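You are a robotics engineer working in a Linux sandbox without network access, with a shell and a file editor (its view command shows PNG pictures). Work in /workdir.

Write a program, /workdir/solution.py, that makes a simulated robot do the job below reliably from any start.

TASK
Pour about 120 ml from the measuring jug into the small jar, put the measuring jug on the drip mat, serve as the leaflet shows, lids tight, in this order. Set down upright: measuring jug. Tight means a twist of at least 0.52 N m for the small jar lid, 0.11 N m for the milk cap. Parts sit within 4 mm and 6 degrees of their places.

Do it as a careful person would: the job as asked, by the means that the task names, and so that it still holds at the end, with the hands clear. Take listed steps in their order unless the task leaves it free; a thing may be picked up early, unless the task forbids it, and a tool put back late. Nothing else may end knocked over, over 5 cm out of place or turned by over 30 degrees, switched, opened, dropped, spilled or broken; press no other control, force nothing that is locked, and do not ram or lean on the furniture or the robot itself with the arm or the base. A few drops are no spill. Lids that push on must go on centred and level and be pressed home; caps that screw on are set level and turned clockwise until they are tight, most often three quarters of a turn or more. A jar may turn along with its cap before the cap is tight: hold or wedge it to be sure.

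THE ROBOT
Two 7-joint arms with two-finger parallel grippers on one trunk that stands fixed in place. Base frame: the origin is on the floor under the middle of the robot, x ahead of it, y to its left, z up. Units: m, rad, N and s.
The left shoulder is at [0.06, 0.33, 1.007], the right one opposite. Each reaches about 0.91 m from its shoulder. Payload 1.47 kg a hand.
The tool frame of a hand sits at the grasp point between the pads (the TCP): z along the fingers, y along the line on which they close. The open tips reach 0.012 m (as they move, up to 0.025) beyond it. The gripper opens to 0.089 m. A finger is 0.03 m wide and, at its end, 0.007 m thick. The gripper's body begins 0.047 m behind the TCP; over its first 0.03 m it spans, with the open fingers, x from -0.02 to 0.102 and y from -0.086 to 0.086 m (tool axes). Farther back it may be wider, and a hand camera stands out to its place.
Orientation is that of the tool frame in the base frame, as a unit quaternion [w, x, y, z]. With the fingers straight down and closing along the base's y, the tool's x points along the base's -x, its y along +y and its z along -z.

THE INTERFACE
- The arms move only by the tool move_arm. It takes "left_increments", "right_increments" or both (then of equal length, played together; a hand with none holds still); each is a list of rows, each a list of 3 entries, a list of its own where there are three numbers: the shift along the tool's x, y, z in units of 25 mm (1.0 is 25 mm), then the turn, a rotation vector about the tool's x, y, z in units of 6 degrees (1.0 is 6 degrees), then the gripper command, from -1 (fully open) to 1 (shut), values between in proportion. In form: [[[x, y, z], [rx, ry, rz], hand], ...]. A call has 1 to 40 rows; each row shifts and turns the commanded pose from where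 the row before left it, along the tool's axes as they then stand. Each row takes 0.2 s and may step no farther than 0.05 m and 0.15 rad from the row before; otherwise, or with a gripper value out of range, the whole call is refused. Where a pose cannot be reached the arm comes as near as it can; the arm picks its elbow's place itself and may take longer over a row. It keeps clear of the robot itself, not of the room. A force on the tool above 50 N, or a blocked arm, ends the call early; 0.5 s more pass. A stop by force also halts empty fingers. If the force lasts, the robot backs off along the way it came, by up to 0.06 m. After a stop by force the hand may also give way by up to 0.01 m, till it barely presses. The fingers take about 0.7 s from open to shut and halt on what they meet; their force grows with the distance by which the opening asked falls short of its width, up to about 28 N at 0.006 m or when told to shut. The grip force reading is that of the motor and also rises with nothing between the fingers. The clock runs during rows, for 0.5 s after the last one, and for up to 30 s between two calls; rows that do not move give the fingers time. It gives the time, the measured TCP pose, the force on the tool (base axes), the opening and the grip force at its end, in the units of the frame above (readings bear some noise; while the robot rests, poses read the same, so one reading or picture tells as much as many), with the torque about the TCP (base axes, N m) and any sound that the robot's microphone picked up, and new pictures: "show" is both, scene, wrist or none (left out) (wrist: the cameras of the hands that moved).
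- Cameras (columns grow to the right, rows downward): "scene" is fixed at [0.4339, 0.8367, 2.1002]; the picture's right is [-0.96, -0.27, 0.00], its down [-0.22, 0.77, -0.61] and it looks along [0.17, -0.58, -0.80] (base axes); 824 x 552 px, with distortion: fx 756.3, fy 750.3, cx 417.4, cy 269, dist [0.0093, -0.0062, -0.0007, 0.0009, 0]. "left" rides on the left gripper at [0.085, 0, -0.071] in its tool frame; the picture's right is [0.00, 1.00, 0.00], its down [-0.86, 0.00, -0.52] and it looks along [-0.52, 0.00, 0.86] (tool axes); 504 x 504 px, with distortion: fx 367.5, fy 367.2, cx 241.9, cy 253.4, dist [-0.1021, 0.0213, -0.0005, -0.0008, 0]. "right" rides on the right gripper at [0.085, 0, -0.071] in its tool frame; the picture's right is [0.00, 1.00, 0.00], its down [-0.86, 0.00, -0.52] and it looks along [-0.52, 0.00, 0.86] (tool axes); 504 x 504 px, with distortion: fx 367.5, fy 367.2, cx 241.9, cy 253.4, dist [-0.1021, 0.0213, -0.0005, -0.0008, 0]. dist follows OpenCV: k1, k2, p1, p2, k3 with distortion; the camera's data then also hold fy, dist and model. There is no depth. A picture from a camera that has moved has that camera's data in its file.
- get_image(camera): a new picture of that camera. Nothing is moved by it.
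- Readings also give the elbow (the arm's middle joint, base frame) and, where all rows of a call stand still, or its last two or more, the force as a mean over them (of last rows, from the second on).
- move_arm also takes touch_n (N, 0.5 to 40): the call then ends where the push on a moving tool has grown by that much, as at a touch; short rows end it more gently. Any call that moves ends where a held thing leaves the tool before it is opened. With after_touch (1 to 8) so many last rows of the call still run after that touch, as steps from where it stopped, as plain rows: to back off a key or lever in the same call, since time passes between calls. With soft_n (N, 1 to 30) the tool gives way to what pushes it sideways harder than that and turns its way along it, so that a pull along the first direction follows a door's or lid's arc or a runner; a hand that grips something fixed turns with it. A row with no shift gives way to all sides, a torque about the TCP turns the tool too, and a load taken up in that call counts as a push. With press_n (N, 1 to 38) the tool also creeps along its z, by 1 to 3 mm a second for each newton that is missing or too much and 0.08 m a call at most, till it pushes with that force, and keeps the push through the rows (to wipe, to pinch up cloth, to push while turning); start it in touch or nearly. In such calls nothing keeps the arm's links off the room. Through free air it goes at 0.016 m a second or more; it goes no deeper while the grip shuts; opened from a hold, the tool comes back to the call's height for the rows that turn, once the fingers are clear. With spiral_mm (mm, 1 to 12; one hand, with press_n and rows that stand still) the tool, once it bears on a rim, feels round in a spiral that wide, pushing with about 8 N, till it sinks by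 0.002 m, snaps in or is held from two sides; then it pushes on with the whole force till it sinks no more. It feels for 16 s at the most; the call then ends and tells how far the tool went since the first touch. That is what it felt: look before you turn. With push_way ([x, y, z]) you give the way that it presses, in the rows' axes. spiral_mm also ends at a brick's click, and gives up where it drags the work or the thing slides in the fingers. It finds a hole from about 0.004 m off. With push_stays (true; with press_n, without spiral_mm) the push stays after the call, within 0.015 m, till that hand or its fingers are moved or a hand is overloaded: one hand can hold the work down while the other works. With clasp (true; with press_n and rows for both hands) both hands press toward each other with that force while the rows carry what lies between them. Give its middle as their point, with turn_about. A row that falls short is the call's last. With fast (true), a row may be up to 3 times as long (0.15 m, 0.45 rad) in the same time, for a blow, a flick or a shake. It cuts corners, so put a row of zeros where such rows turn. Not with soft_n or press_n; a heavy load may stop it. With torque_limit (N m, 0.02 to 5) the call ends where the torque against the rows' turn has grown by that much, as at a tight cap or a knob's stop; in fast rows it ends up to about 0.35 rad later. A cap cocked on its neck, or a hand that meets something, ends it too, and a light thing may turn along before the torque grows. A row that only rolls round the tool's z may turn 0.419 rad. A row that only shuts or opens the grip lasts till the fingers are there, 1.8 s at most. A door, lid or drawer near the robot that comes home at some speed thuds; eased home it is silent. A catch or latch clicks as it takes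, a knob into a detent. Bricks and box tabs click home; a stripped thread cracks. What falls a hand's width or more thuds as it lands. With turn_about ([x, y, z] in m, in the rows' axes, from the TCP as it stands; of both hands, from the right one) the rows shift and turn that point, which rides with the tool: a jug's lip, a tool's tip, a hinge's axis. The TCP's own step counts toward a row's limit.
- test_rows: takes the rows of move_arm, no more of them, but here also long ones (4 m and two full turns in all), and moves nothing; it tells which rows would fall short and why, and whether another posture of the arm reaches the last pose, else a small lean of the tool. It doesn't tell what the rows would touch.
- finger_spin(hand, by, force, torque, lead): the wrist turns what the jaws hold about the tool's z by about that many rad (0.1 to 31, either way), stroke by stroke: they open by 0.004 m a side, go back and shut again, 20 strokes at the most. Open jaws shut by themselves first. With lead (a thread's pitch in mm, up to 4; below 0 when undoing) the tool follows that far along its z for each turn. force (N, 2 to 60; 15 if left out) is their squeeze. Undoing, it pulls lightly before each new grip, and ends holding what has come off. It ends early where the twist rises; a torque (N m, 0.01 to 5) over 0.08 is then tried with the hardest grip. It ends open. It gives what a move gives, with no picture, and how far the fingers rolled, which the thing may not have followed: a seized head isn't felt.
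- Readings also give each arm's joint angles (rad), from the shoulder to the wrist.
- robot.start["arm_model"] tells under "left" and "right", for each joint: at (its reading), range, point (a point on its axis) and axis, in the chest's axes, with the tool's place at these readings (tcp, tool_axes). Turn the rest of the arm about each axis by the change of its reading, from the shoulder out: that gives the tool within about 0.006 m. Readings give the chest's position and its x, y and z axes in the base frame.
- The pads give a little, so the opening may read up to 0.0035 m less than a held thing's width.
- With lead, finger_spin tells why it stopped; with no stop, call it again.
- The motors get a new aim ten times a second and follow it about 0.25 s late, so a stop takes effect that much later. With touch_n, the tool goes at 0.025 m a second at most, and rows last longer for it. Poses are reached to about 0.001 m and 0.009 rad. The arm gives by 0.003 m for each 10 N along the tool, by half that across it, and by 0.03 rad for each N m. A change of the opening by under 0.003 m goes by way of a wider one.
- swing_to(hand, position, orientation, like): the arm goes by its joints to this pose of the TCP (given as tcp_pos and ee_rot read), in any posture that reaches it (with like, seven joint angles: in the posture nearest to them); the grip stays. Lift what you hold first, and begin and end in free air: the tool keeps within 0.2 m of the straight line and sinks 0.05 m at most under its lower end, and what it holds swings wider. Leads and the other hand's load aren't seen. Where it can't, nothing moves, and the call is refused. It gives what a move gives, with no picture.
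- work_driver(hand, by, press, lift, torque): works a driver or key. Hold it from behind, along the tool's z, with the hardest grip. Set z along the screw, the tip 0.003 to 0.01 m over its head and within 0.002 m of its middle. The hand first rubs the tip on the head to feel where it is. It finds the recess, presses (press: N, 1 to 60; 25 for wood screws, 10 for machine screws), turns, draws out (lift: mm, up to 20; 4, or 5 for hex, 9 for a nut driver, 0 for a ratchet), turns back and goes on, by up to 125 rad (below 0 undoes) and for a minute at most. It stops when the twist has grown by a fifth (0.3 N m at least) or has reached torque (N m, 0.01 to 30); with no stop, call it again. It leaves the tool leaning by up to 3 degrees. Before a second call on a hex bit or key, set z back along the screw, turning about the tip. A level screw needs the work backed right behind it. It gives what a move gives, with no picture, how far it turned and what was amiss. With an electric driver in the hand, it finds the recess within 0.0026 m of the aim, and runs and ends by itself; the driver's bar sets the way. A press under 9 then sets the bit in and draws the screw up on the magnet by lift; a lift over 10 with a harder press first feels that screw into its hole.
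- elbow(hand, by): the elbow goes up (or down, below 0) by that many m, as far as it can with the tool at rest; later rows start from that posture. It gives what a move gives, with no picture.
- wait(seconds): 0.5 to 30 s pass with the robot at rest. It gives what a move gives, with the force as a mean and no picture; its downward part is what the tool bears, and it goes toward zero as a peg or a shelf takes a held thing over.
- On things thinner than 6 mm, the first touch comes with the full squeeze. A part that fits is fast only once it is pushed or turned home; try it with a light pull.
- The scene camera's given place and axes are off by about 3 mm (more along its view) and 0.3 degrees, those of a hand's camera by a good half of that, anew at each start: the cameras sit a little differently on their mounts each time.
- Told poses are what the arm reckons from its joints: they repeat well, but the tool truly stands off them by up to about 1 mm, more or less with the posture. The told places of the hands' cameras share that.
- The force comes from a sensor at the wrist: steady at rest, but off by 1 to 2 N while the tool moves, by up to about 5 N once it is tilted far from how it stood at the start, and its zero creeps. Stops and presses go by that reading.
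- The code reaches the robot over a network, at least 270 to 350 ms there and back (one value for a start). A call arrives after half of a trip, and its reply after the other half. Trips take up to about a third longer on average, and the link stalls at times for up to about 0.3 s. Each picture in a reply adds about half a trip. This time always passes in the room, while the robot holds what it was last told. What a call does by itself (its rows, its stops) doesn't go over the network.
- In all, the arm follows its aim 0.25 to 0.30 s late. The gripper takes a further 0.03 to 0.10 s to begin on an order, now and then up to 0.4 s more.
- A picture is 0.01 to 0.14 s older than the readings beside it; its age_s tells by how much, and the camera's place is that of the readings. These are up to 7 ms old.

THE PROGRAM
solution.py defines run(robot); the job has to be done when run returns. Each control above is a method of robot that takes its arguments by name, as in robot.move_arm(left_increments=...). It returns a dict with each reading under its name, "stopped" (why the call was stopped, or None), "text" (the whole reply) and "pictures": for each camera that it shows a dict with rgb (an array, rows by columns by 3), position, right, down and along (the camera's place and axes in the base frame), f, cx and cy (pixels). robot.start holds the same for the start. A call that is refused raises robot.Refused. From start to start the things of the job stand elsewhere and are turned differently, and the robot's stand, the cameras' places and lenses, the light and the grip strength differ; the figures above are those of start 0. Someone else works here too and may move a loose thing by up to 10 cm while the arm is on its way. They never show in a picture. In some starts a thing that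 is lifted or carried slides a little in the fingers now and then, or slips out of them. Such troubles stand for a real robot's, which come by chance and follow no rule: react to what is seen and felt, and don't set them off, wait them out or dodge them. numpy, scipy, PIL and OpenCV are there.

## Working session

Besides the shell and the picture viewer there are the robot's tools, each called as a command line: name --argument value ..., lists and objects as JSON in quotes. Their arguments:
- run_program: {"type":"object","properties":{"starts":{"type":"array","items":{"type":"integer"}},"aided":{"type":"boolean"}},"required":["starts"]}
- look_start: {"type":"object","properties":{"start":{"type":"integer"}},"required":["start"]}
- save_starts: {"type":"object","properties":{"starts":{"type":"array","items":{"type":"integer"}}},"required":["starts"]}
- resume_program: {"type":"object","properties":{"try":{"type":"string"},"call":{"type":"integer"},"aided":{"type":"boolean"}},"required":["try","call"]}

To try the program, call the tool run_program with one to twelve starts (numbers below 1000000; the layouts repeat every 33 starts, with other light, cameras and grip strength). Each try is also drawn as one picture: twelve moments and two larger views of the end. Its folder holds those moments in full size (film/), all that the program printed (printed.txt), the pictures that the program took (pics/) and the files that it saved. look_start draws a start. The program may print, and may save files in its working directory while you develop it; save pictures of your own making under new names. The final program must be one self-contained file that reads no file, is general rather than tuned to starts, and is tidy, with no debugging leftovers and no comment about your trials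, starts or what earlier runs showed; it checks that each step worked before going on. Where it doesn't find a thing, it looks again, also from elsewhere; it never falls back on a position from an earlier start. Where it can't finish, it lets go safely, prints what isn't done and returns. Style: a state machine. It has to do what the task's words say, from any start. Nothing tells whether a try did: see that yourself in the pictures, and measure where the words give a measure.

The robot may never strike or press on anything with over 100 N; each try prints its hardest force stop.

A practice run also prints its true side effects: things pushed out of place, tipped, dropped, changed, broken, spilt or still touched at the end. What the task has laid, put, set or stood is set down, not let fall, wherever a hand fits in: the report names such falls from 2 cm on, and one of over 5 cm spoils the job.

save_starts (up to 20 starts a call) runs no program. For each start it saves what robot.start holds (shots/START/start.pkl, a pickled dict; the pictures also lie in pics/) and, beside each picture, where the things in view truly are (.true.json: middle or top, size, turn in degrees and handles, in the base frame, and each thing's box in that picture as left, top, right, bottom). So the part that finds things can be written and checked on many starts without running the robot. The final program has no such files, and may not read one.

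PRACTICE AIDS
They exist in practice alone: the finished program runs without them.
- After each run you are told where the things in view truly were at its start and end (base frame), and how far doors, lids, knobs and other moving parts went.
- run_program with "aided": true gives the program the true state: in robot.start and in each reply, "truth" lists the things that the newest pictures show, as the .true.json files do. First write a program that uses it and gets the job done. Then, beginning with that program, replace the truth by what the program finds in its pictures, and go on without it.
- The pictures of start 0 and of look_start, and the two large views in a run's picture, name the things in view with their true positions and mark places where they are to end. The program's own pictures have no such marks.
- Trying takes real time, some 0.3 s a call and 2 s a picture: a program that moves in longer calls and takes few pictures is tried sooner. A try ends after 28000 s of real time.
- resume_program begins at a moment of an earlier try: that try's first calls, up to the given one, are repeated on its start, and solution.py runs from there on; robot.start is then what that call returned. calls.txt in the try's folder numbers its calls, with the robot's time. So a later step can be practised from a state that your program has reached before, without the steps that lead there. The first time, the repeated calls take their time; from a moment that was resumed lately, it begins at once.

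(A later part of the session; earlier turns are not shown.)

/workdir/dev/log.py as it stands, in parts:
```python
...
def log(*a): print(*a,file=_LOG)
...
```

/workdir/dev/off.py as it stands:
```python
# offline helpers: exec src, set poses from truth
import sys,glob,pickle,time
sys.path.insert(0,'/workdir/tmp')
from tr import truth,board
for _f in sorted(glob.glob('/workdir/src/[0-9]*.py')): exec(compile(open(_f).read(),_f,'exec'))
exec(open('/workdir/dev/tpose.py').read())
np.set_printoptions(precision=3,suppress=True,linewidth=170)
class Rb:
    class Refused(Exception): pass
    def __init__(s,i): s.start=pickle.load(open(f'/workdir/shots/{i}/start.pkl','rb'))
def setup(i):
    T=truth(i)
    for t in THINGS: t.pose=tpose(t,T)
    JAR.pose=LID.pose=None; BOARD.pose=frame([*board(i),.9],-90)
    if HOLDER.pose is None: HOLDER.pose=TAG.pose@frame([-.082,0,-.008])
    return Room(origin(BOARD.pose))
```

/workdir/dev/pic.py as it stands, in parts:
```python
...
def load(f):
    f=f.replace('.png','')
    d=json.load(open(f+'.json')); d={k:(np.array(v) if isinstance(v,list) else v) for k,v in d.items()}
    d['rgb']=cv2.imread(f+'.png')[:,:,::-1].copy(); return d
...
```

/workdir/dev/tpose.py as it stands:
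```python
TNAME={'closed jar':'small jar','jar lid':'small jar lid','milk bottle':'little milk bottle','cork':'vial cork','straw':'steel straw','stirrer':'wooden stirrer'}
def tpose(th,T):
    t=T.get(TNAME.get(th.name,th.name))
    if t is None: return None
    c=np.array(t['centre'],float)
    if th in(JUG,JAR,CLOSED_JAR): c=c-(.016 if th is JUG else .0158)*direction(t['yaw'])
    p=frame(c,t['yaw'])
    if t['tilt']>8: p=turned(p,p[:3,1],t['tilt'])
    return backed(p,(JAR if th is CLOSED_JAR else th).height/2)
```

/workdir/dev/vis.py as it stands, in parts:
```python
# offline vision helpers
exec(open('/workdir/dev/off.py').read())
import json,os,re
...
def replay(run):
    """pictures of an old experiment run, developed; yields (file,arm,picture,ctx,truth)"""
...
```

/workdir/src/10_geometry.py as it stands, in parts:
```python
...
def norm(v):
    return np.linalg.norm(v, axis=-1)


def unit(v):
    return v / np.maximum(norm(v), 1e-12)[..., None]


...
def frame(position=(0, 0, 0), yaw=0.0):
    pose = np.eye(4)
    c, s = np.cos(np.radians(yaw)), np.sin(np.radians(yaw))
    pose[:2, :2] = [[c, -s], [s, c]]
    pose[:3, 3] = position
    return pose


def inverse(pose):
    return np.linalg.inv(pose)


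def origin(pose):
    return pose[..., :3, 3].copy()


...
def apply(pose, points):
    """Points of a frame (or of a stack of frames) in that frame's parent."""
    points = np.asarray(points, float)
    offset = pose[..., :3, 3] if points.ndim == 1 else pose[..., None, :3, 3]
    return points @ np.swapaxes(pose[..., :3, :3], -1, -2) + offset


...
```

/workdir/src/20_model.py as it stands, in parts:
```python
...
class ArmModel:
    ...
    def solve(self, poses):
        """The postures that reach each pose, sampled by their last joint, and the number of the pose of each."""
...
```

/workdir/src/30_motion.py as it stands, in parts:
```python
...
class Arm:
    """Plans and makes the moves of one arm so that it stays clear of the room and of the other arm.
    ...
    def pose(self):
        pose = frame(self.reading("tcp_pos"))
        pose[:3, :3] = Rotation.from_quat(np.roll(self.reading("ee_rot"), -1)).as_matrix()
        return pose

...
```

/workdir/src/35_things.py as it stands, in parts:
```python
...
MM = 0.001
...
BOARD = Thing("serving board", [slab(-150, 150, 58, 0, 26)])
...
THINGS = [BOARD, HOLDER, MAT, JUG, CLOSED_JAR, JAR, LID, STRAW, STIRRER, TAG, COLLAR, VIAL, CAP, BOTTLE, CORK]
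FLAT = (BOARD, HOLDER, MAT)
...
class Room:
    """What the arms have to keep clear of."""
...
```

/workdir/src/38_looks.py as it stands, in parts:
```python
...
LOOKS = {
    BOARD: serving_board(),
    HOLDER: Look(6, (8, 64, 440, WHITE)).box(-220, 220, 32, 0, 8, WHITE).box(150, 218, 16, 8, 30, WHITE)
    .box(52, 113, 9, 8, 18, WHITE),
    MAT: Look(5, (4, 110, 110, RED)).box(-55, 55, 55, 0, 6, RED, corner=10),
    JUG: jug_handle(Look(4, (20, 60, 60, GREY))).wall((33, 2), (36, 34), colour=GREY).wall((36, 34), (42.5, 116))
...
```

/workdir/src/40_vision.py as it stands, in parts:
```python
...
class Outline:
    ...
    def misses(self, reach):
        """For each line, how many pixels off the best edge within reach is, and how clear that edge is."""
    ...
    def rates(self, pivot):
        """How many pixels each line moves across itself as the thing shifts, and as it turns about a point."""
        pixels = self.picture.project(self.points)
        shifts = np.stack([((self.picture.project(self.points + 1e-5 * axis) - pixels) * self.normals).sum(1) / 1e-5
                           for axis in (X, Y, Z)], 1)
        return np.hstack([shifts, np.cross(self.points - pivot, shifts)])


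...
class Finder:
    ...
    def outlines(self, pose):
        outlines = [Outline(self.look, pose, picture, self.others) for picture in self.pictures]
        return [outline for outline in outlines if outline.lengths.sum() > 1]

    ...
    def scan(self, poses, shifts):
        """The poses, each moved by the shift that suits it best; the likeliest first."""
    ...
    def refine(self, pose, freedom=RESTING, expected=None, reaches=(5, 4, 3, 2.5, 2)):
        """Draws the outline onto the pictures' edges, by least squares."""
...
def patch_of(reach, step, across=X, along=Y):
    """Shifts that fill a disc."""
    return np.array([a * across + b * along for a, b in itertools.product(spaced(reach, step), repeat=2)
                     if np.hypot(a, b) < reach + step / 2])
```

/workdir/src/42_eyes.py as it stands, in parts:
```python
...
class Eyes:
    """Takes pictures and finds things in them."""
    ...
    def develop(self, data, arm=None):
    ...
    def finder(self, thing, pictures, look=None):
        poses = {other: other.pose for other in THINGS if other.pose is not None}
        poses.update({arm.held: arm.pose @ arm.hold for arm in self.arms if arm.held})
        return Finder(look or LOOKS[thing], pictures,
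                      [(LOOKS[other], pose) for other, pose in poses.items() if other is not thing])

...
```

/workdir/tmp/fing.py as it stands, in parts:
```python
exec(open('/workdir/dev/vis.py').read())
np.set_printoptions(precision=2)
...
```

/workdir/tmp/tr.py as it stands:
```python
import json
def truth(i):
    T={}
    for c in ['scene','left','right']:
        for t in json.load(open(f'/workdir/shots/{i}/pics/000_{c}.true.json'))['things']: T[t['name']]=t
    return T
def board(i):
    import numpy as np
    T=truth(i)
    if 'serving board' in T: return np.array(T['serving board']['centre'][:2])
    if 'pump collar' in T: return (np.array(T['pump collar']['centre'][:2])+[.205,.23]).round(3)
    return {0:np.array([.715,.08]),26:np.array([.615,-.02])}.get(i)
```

```bash
cd /workdir
cat >> dev/vis.py <<'EOF'
BYNAME={t.name:t for t in THINGS}
class Rec:
    """exact replay of a run recorded by dev/log.py"""
    def __init__(s,run):
        s.dir=d=f'/workdir/runs/{run}'; s.start=pickle.load(open(d+'/rec/start.pkl','rb')); s.rd=dict(s.start); s.no=int(run.split('start')[1].split('_')[0])
        s.arms={h:Arm(s,h,s.rd) for h in('left','right')}; s.eyes=Eyes(s,list(s.arms.values()))
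        s.recs=[pickle.load(open(f,'rb')) for f in sorted(glob.glob(d+'/rec/[0-9]*.pkl'))]
        s.files=sorted((f for f in glob.glob(d+'/pics/*.png') if '/000_' not in f),key=lambda f:int(f.split('/')[-1].split('_')[0]))[-len(s.recs):]
        for t in THINGS: t.pose=None
        s.first=[s.eyes.develop(s.start['pictures'][c],s.arms.get(c)) for c in('scene','left','right') if c in s.start['pictures']]
        s.eyes.room=Room(board(s.no%33)); s.T={t['name']:t for t in s.start.get('truth',[])}
    def pic(s,n,beliefs=True):
        r=s.recs[n-1]; s.rd.update(r['readings']); s.T.update(r['truth']); s.r=r; s.arm=s.arms.get(r['cam'])
        if beliefs:
            for t in THINGS: t.pose=r['poses'].get(t.name)
        for h,a in s.arms.items(): a.held,a.hold=(BYNAME[r['held'][h][0]],r['held'][h][1]) if r['held'][h] else (None,None)
        return s.eyes.develop(dict(r['data'],rgb=cv2.imread(s.files[n-1])[:,:,::-1]),s.arm)
def runs(pat): return [d.split('/')[-1] for d in sorted(glob.glob('/workdir/runs/'+pat))]
EOF
cat > dev/cal.py <<'EOF'
# size calibration of the looks from edge residuals: cal.py "runs pattern" "[THINGS]" maxdist
import sys,glob
for _f in sorted(glob.glob('/workdir/src/[0-3]*.py')): pass
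src=open('/workdir/dev/off.py').read().replace("open(_f).read()","open(_f).read().replace('self.lines = np.concatenate([self.lines, rows])','self.lines = np.concatenate([self.lines, rows]); self.g=getattr(self,\"g\",[]); self.g+=[max(self.g,default=-1)+(side==1)]*len(rows)').replace('self.colours, self.areas =','self.which=lines; self.colours, self.areas =')")
exec(open('/workdir/dev/vis.py').read().replace("open('/workdir/dev/off.py').read()","src"))
want=eval(sys.argv[2]); far=float(sys.argv[3]); data={t:[] for t in want}; errs={t:[] for t in want}
def take(e,pic,T):
    for t in want:
        if t.pose is None or (TNAME.get(t.name,t.name) not in T and t not in FLAT) or not t.upright or norm(t.middle-pic.eye)>far+t.extent*.7: continue
        F=e.finder(t,[pic]); o=F.outlines(t.pose)
        if not o or o[0].which.mean()<.3: continue
        m=F.refine(F.scan([t.pose],patch_of(.003,.001))[0],expected=t.pose); o=F.outlines(m.pose)
        if not o: continue
        o=o[0]; r,c=o.misses(3.5); J=o.rates(origin(m.pose)); g=np.array(LOOKS[t].g)[o.which]; G=max(LOOKS[t].g)+1; L=LOOKS[t].lines
        loc=apply(inverse(m.pose),o.points); cen=np.array([L[np.array(LOOKS[t].g)==k,:3].mean(0) for k in range(G)])[g]; ax=unit(L[o.which,3:6])
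        straight=np.array([np.ptp(unit(L[np.array(LOOKS[t].g)==k,3:6]),axis=0).max()<.01 and not L[np.array(LOOKS[t].g)==k,6].any() for k in range(G)])[g]
        out=np.where(L[o.which,6:7]!=0,unit(loc-L[o.which,:3]),np.where(straight[:,None],abs(np.cross(ax,Z)),unit(loc-cen)))
        B=np.zeros((len(r),2*G)); B[np.arange(len(r)),2*g]=(J[:,:3]*(out@m.pose[:3,:3].T)).sum(1)*MM; B[np.arange(len(r)),2*g+1]=J[:,2]*MM
        data[t].append((r,c,o.lengths,J[:,[0,1,2,3,4,5]]*[MM,MM,MM,.01,.01,.01],B,g)); d=(origin(m.pose)-origin(t.pose))/MM; v=unit((t.middle-pic.eye)*[1,1,0])
        errs[t].append([d@v,np.cross(v,d)[2],d[0],d[1],m.lines,m.colours])
for pat in sys.argv[1].split():
  for run in runs(pat):
    if run<'011':
        for f,e,a,pic,ctx,T in replay(run): take(e,pic,T)
        continue
    R=Rec(run)
    for n in range(1,len(R.recs)+1):
        pic=R.pic(n)
        for t in THINGS:
            if t.pose is not None and t is not BOARD and tpose(t,R.T) is not None: t.pose=tpose(t,R.T)
        if run<'012': BOARD.pose=frame([*board(R.no%33),.9],-90)
        take(R.eyes,pic,R.r['truth'])
np.set_printoptions(precision=2)
for t,D in data.items():
    if not D: continue
    G=max(LOOKS[t].g)+1; x=np.zeros(2*G); Pp=np.diag([.01,.01,6,4,4,.01])
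    for it in range(4):
        H=np.eye(2*G)*.3; b=np.zeros(2*G); cl=np.zeros(G); ln=np.zeros(G)+1e-9; sp=np.zeros(G)
        for r,c,l,A,B,g in D:
            w=c*l/8; p=np.linalg.solve((A.T*w)@A+Pp,(A.T*w)@(r-B@x)); e=r-B@x-A@p; w=w/(1+e**2); K=np.linalg.inv((A.T*w)@A+Pp); C=(B.T*w)@A
            H+=(B.T*w)@B-C@K@C.T; b+=(B.T*w)@r-C@K@((A.T*w)@r); np.add.at(cl,g,c*l); np.add.at(ln,g,l); np.add.at(sp,g,c*l*abs(e))
        x=np.linalg.solve(H,b)
    E=np.array(errs[t]); print('==',t.name,len(D),'err(away,side,x,y)',np.median(E[:,:4],0),'sd',E[:,:2].std(0),'lines',np.percentile(E[:,4],[0,10,50]),'col',np.percentile(E[:,5],[0,10,50]))
    for k in range(G):
        L=LOOKS[t].lines[np.array(LOOKS[t].g)==k]/MM; c=L[:,:3].mean(0)
        if ln[k]>150: print(f"  {'wall' if L[:,6].any() else 'wire'} c({c[0]:.0f},{c[1]:.1f},{c[2]:.1f}) r{abs(L[:,6]).mean() or norm(L[:,:3]-c).mean():.1f}: dr {x[2*k]:+.2f} dz {x[2*k+1]:+.2f} clar {cl[k]/ln[k]:.2f} e {sp[k]/cl[k]:.2f}")
EOF
time python3 dev/cal.py "008* 010* 011*" "[BOTTLE,CAP,VIAL,CORK,COLLAR,STRAW,STIRRER,LID,CLOSED_JAR,JAR,JUG,BOARD,MAT,HOLDER]" .3
```

```text
== milk bottle 14 err(away,side,x,y) [ 0.19 -0.19 -0.27 -0.64] sd [0.63 0.74] lines [0.52 0.61 0.72] col [0.02 0.19 0.78]
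  wall c(0,0.0,31.6) r19.1: dr -0.07 dz -1.92 clar 0.88 e 0.26
  wall c(0,0.0,67.5) r12.6: dr -0.25 dz -0.02 clar 0.91 e 0.59
  wire c(0,0.0,0.5) r19.5: dr +0.23 dz +1.09 clar 0.88 e 0.47
  wire c(0,-0.0,74.0) r12.4: dr -0.50 dz +0.06 clar 0.92 e 0.55
  wire c(-0,-0.0,74.0) r9.0: dr -0.18 dz +0.06 clar 0.97 e 0.33
== milk cap 35 err(away,side,x,y) [-0.68 -0.38  0.39 -0.36] sd [0.92 0.67] lines [0.33 0.38 0.5 ] col [0.35 0.45 0.63]
  wire c(-0,-0.0,0.0) r17.0: dr -0.75 dz +1.79 clar 0.98 e 0.45
  wire c(0,0.0,13.7) r16.7: dr -0.47 dz +0.89 clar 0.94 e 0.49
  wall c(0,0.0,6.5) r17.0: dr -0.80 dz +0.00 clar 0.96 e 0.52
== syrup vial 16 err(away,side,x,y) [ 0.13  0.08  0.31 -0.18] sd [0.88 1.24] lines [0.65 0.66 0.71] col [0.1  0.11 0.53]
  wall c(0,0.0,22.5) r14.0: dr -0.07 dz +0.00 clar 0.86 e 0.60
  wall c(0,0.0,53.4) r12.1: dr -0.01 dz +1.05 clar 0.91 e 0.60
  wire c(0,0.0,0.3) r13.7: dr +0.17 dz +0.78 clar 0.78 e 0.37
  wire c(0,-0.0,45.0) r14.0: dr +0.05 dz +1.06 clar 0.92 e 0.30
  wire c(0,-0.0,62.0) r11.4: dr +0.09 dz +0.07 clar 0.91 e 0.46
  wire c(-0,-0.0,62.0) r8.3: dr -0.22 dz -0.38 clar 0.95 e 0.80
== cork 22 err(away,side,x,y) [ 0.15 -0.01  0.98 -0.49] sd [1.62 1.01] lines [0.35 0.43 0.66] col [0.14 0.15 0.54]
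  wall c(0,0.0,15.0) r12.0: dr -0.03 dz +0.00 clar 0.93 e 0.48
  wire c(-0,-0.0,0.0) r7.3: dr -0.34 dz -0.96 clar 0.79 e 0.90
  wire c(-0,-0.0,9.1) r11.8: dr +0.34 dz -0.20 clar 0.90 e 0.50
  wire c(0,0.0,20.7) r11.7: dr -0.02 dz -1.26 clar 0.89 e 0.75
== pump collar 25 err(away,side,x,y) [ 0.66  0.63 -0.7   0.58] sd [0.91 0.82] lines [0.25 0.4  0.57] col [0.43 0.54 0.82]
  wall c(0,0.0,9.0) r19.0: dr -0.52 dz +0.00 clar 0.87 e 0.65
  wire c(-0,0.0,0.0) r19.0: dr -0.75 dz +0.61 clar 0.82 e 0.71
  wire c(0,0.0,17.7) r18.7: dr -0.69 dz +0.51 clar 0.86 e 0.84
  wire c(-0,-0.0,18.0) r6.5: dr -0.09 dz +0.84 clar 0.96 e 0.57
== straw 29 err(away,side,x,y) [ 0.38  0.25  0.47 -0.22] sd [2.7 0.8] lines [0.55 0.62 0.7 ] col [0.   0.46 0.77]
  wall c(0,0.0,80.0) r6.0: dr -0.11 dz +0.01 clar 0.88 e 0.54
  wire c(0,0.0,160.0) r5.2: dr +0.01 dz -0.46 clar 0.99 e 0.30
== stirrer 32 err(away,side,x,y) [-0.59  0.29 -0.14  0.14] sd [13.08  0.83] lines [0.43 0.5  0.68] col [0.19 0.43 0.75]
  wall c(0,0.0,64.0) r4.0: dr -0.11 dz -0.02 clar 0.90 e 0.45
  wall c(0,0.0,140.0) r7.0: dr -0.09 dz +0.03 clar 0.91 e 0.42
  wire c(0,0.0,149.6) r6.6: dr -0.17 dz -0.28 clar 0.69 e 1.21
== jar lid 5 err(away,side,x,y) [ 0.5  -0.15 -0.67 -0.04] sd [0.61 0.33] lines [0.46 0.47 0.53] col [0.36 0.39 0.47]
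  wire c(-0,-0.0,0.0) r32.0: dr -0.85 dz +2.11 clar 0.92 e 0.22
  wire c(0,0.0,13.7) r31.7: dr -0.81 dz +1.07 clar 0.79 e 0.57
== closed jar 47 err(away,side,x,y) [0.27 0.11 0.07 0.19] sd [1.15 0.75] lines [0.44 0.48 0.56] col [0.27 0.53 0.82]
  wall c(52,0.0,49.0) r5.5: dr -0.05 dz +0.29 clar 0.62 e 1.14
  wall c(0,0.0,40.5) r32.0: dr -0.09 dz +0.16 clar 0.88 e 0.69
  wire c(0,-0.0,0.7) r31.3: dr +0.09 dz +0.32 clar 0.73 e 1.01
  wire c(-0,-0.0,91.0) r32.0: dr -0.40 dz +0.33 clar 0.95 e 0.39
  wire c(0,0.0,104.7) r31.7: dr -0.37 dz -0.39 clar 0.89 e 0.53
  wall c(0,0.0,97.5) r32.0: dr -0.72 dz -0.07 clar 0.95 e 0.42
== small jar 30 err(away,side,x,y) [ 3.05  0.22 -1.03  2.85] sd [1.44 0.55] lines [0.46 0.47 0.51] col [0.49 0.49 0.49]
  wall c(52,0.0,49.0) r5.5: dr -0.02 dz -0.07 clar 0.72 e 1.20
  wall c(0,0.0,40.5) r32.0: dr -0.27 dz +0.21 clar 0.95 e 0.82
  wire c(0,-0.0,0.7) r31.3: dr +0.24 dz +0.06 clar 0.68 e 1.04
  wall c(0,0.0,94.5) r28.5: dr -0.27 dz -0.09 clar 0.97 e 0.59
  wire c(0,-0.0,102.0) r28.5: dr -0.42 dz +0.09 clar 0.90 e 0.85
  wire c(0,-0.0,102.0) r25.7: dr -0.39 dz +0.01 clar 0.91 e 1.01
  wire c(-0,-0.0,78.0) r32.0: dr -0.17 dz -0.30 clar 0.65 e 1.27
== measuring jug 25 err(away,side,x,y) [ 1.12 -0.22  0.76 -0.18] sd [2.27 0.97] lines [0.43 0.46 0.53] col [0.47 0.49 0.79]
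  wall c(66,0.0,83.2) r5.0: dr -0.12 dz +0.09 clar 0.77 e 1.05
  wall c(0,0.0,18.0) r34.5: dr +0.37 dz +0.08 clar 0.87 e 0.90
  wall c(0,0.0,75.0) r39.2: dr +0.14 dz +0.03 clar 0.81 e 0.72
  wire c(0,-0.0,0.3) r32.7: dr +0.34 dz +0.50 clar 0.55 e 0.89
  wire c(0,0.0,121.0) r44.3: dr -0.14 dz +0.03 clar 0.85 e 0.76
== serving board 93 err(away,side,x,y) [-0.64 -0.3  -0.53 -0.36] sd [1.61 1.34] lines [0.54 0.66 0.79] col [0.45 0.59 0.78]
  wire c(-0,-58.0,26.0) r74.5: dr +0.10 dz -0.64 clar 0.78 e 0.45
  wire c(-0,58.0,26.0) r74.5: dr -0.08 dz +0.23 clar 0.92 e 0.22
  wire c(-150,0.0,26.0) r28.4: dr +0.41 dz +0.40 clar 0.91 e 0.21
  wire c(150,0.0,26.0) r28.4: dr -0.05 dz -0.26 clar 0.89 e 0.24
  wire c(40,-43.4,26.0) r12.5: dr -0.22 dz +0.06 clar 0.99 e 0.33
  wire c(40,-37.1,26.0) r12.5: dr +0.14 dz -1.11 clar 0.98 e 0.30
  wire c(14,-40.3,26.0) r0.0: dr +0.16 dz -0.44 clar 0.98 e 0.54
  wire c(66,-40.3,26.0) r0.0: dr +0.03 dz -0.55 clar 0.95 e 0.73
  wire c(-90,0.0,26.0) r33.2: dr -0.07 dz -0.79 clar 0.85 e 0.53
  wire c(5,15.6,26.0) r21.0: dr +0.02 dz -0.43 clar 0.95 e 0.58
  wire c(66,20.0,26.0) r15.0: dr -0.02 dz -0.87 clar 0.96 e 0.54
  wire c(122,34.0,26.0) r6.8: dr -0.10 dz -0.81 clar 0.97 e 0.48
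  wire c(122,-20.0,26.0) r4.7: dr -0.10 dz -0.92 clar 0.98 e 0.47
== drip mat 17 err(away,side,x,y) [-0.87  0.12 -0.53  0.56] sd [1.42 1.14] lines [0.5  0.69 0.76] col [0.18 0.35 0.71]
  wire c(0,-55.0,6.0) r22.5: dr -0.00 dz -1.39 clar 0.94 e 0.27
  wire c(0,55.0,6.0) r22.5: dr +0.01 dz +0.78 clar 0.96 e 0.24
  wire c(-55,0.0,6.0) r22.5: dr +0.36 dz +1.31 clar 0.95 e 0.34
  wire c(55,0.0,6.0) r22.5: dr -0.44 dz +0.97 clar 0.86 e 0.33
== garnish holder 59 err(away,side,x,y) [-0.64  0.07 -0.65  0.36] sd [1.24 1.23] lines [0.56 0.67 0.81] col [0.19 0.63 0.81]
  wire c(0,-32.0,8.0) r109.5: dr +0.26 dz +0.72 clar 0.97 e 0.20
  wire c(0,32.0,8.0) r109.5: dr -0.66 dz +0.99 clar 0.97 e 0.21
  wire c(-220,0.0,8.0) r15.4: dr -0.01 dz -0.68 clar 0.98 e 0.11
  wire c(220,0.0,8.0) r15.4: dr -0.61 dz +0.36 clar 0.89 e 0.28
  wire c(184,-16.0,30.0) r16.4: dr +0.05 dz +0.82 clar 0.83 e 0.42
  wire c(184,16.0,30.0) r16.4: dr -0.18 dz +1.21 clar 0.93 e 0.31
  wire c(150,0.0,30.0) r7.2: dr +0.16 dz +0.45 clar 0.94 e 0.39
  wire c(218,0.0,30.0) r7.2: dr -0.24 dz +0.69 clar 0.91 e 0.25
  wire c(82,-9.0,18.0) r14.8: dr -0.84 dz +0.93 clar 0.73 e 0.90
  wire c(82,9.0,18.0) r14.8: dr +1.23 dz +0.12 clar 0.60 e 1.96
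  wire c(52,-0.0,18.0) r3.6: dr +0.13 dz -1.10 clar 0.93 e 0.99
  wire c(113,-0.0,18.0) r3.6: dr +0.51 dz -1.44 clar 0.75 e 1.00
real	0m34.938s
user	0m32.397s
sys	0m0.698s
```

```bash
cd /workdir && wc -l src/*.py dev/*.py
```

```text
    12 src/00_head.py
   141 src/10_geometry.py
   142 src/20_model.py
   258 src/30_motion.py
   179 src/35_things.py
   154 src/38_looks.py
   238 src/40_vision.py
   140 src/42_eyes.py
   256 src/45_skills.py
   137 src/50_job.py
    56 dev/base0.py
    46 dev/cal.py
   114 dev/exp.py
    90 dev/exp2.py
    10 dev/exp3.py
    21 dev/exp4.py
    21 dev/kin0.py
    29 dev/log.py
    25 dev/mock.py
    18 dev/mont.py
    16 dev/off.py
    21 dev/pic.py
    11 dev/res.py
    11 dev/room0.py
    16 dev/teyes.py
     9 dev/tpose.py
    72 dev/vis.py
  2243 total
```

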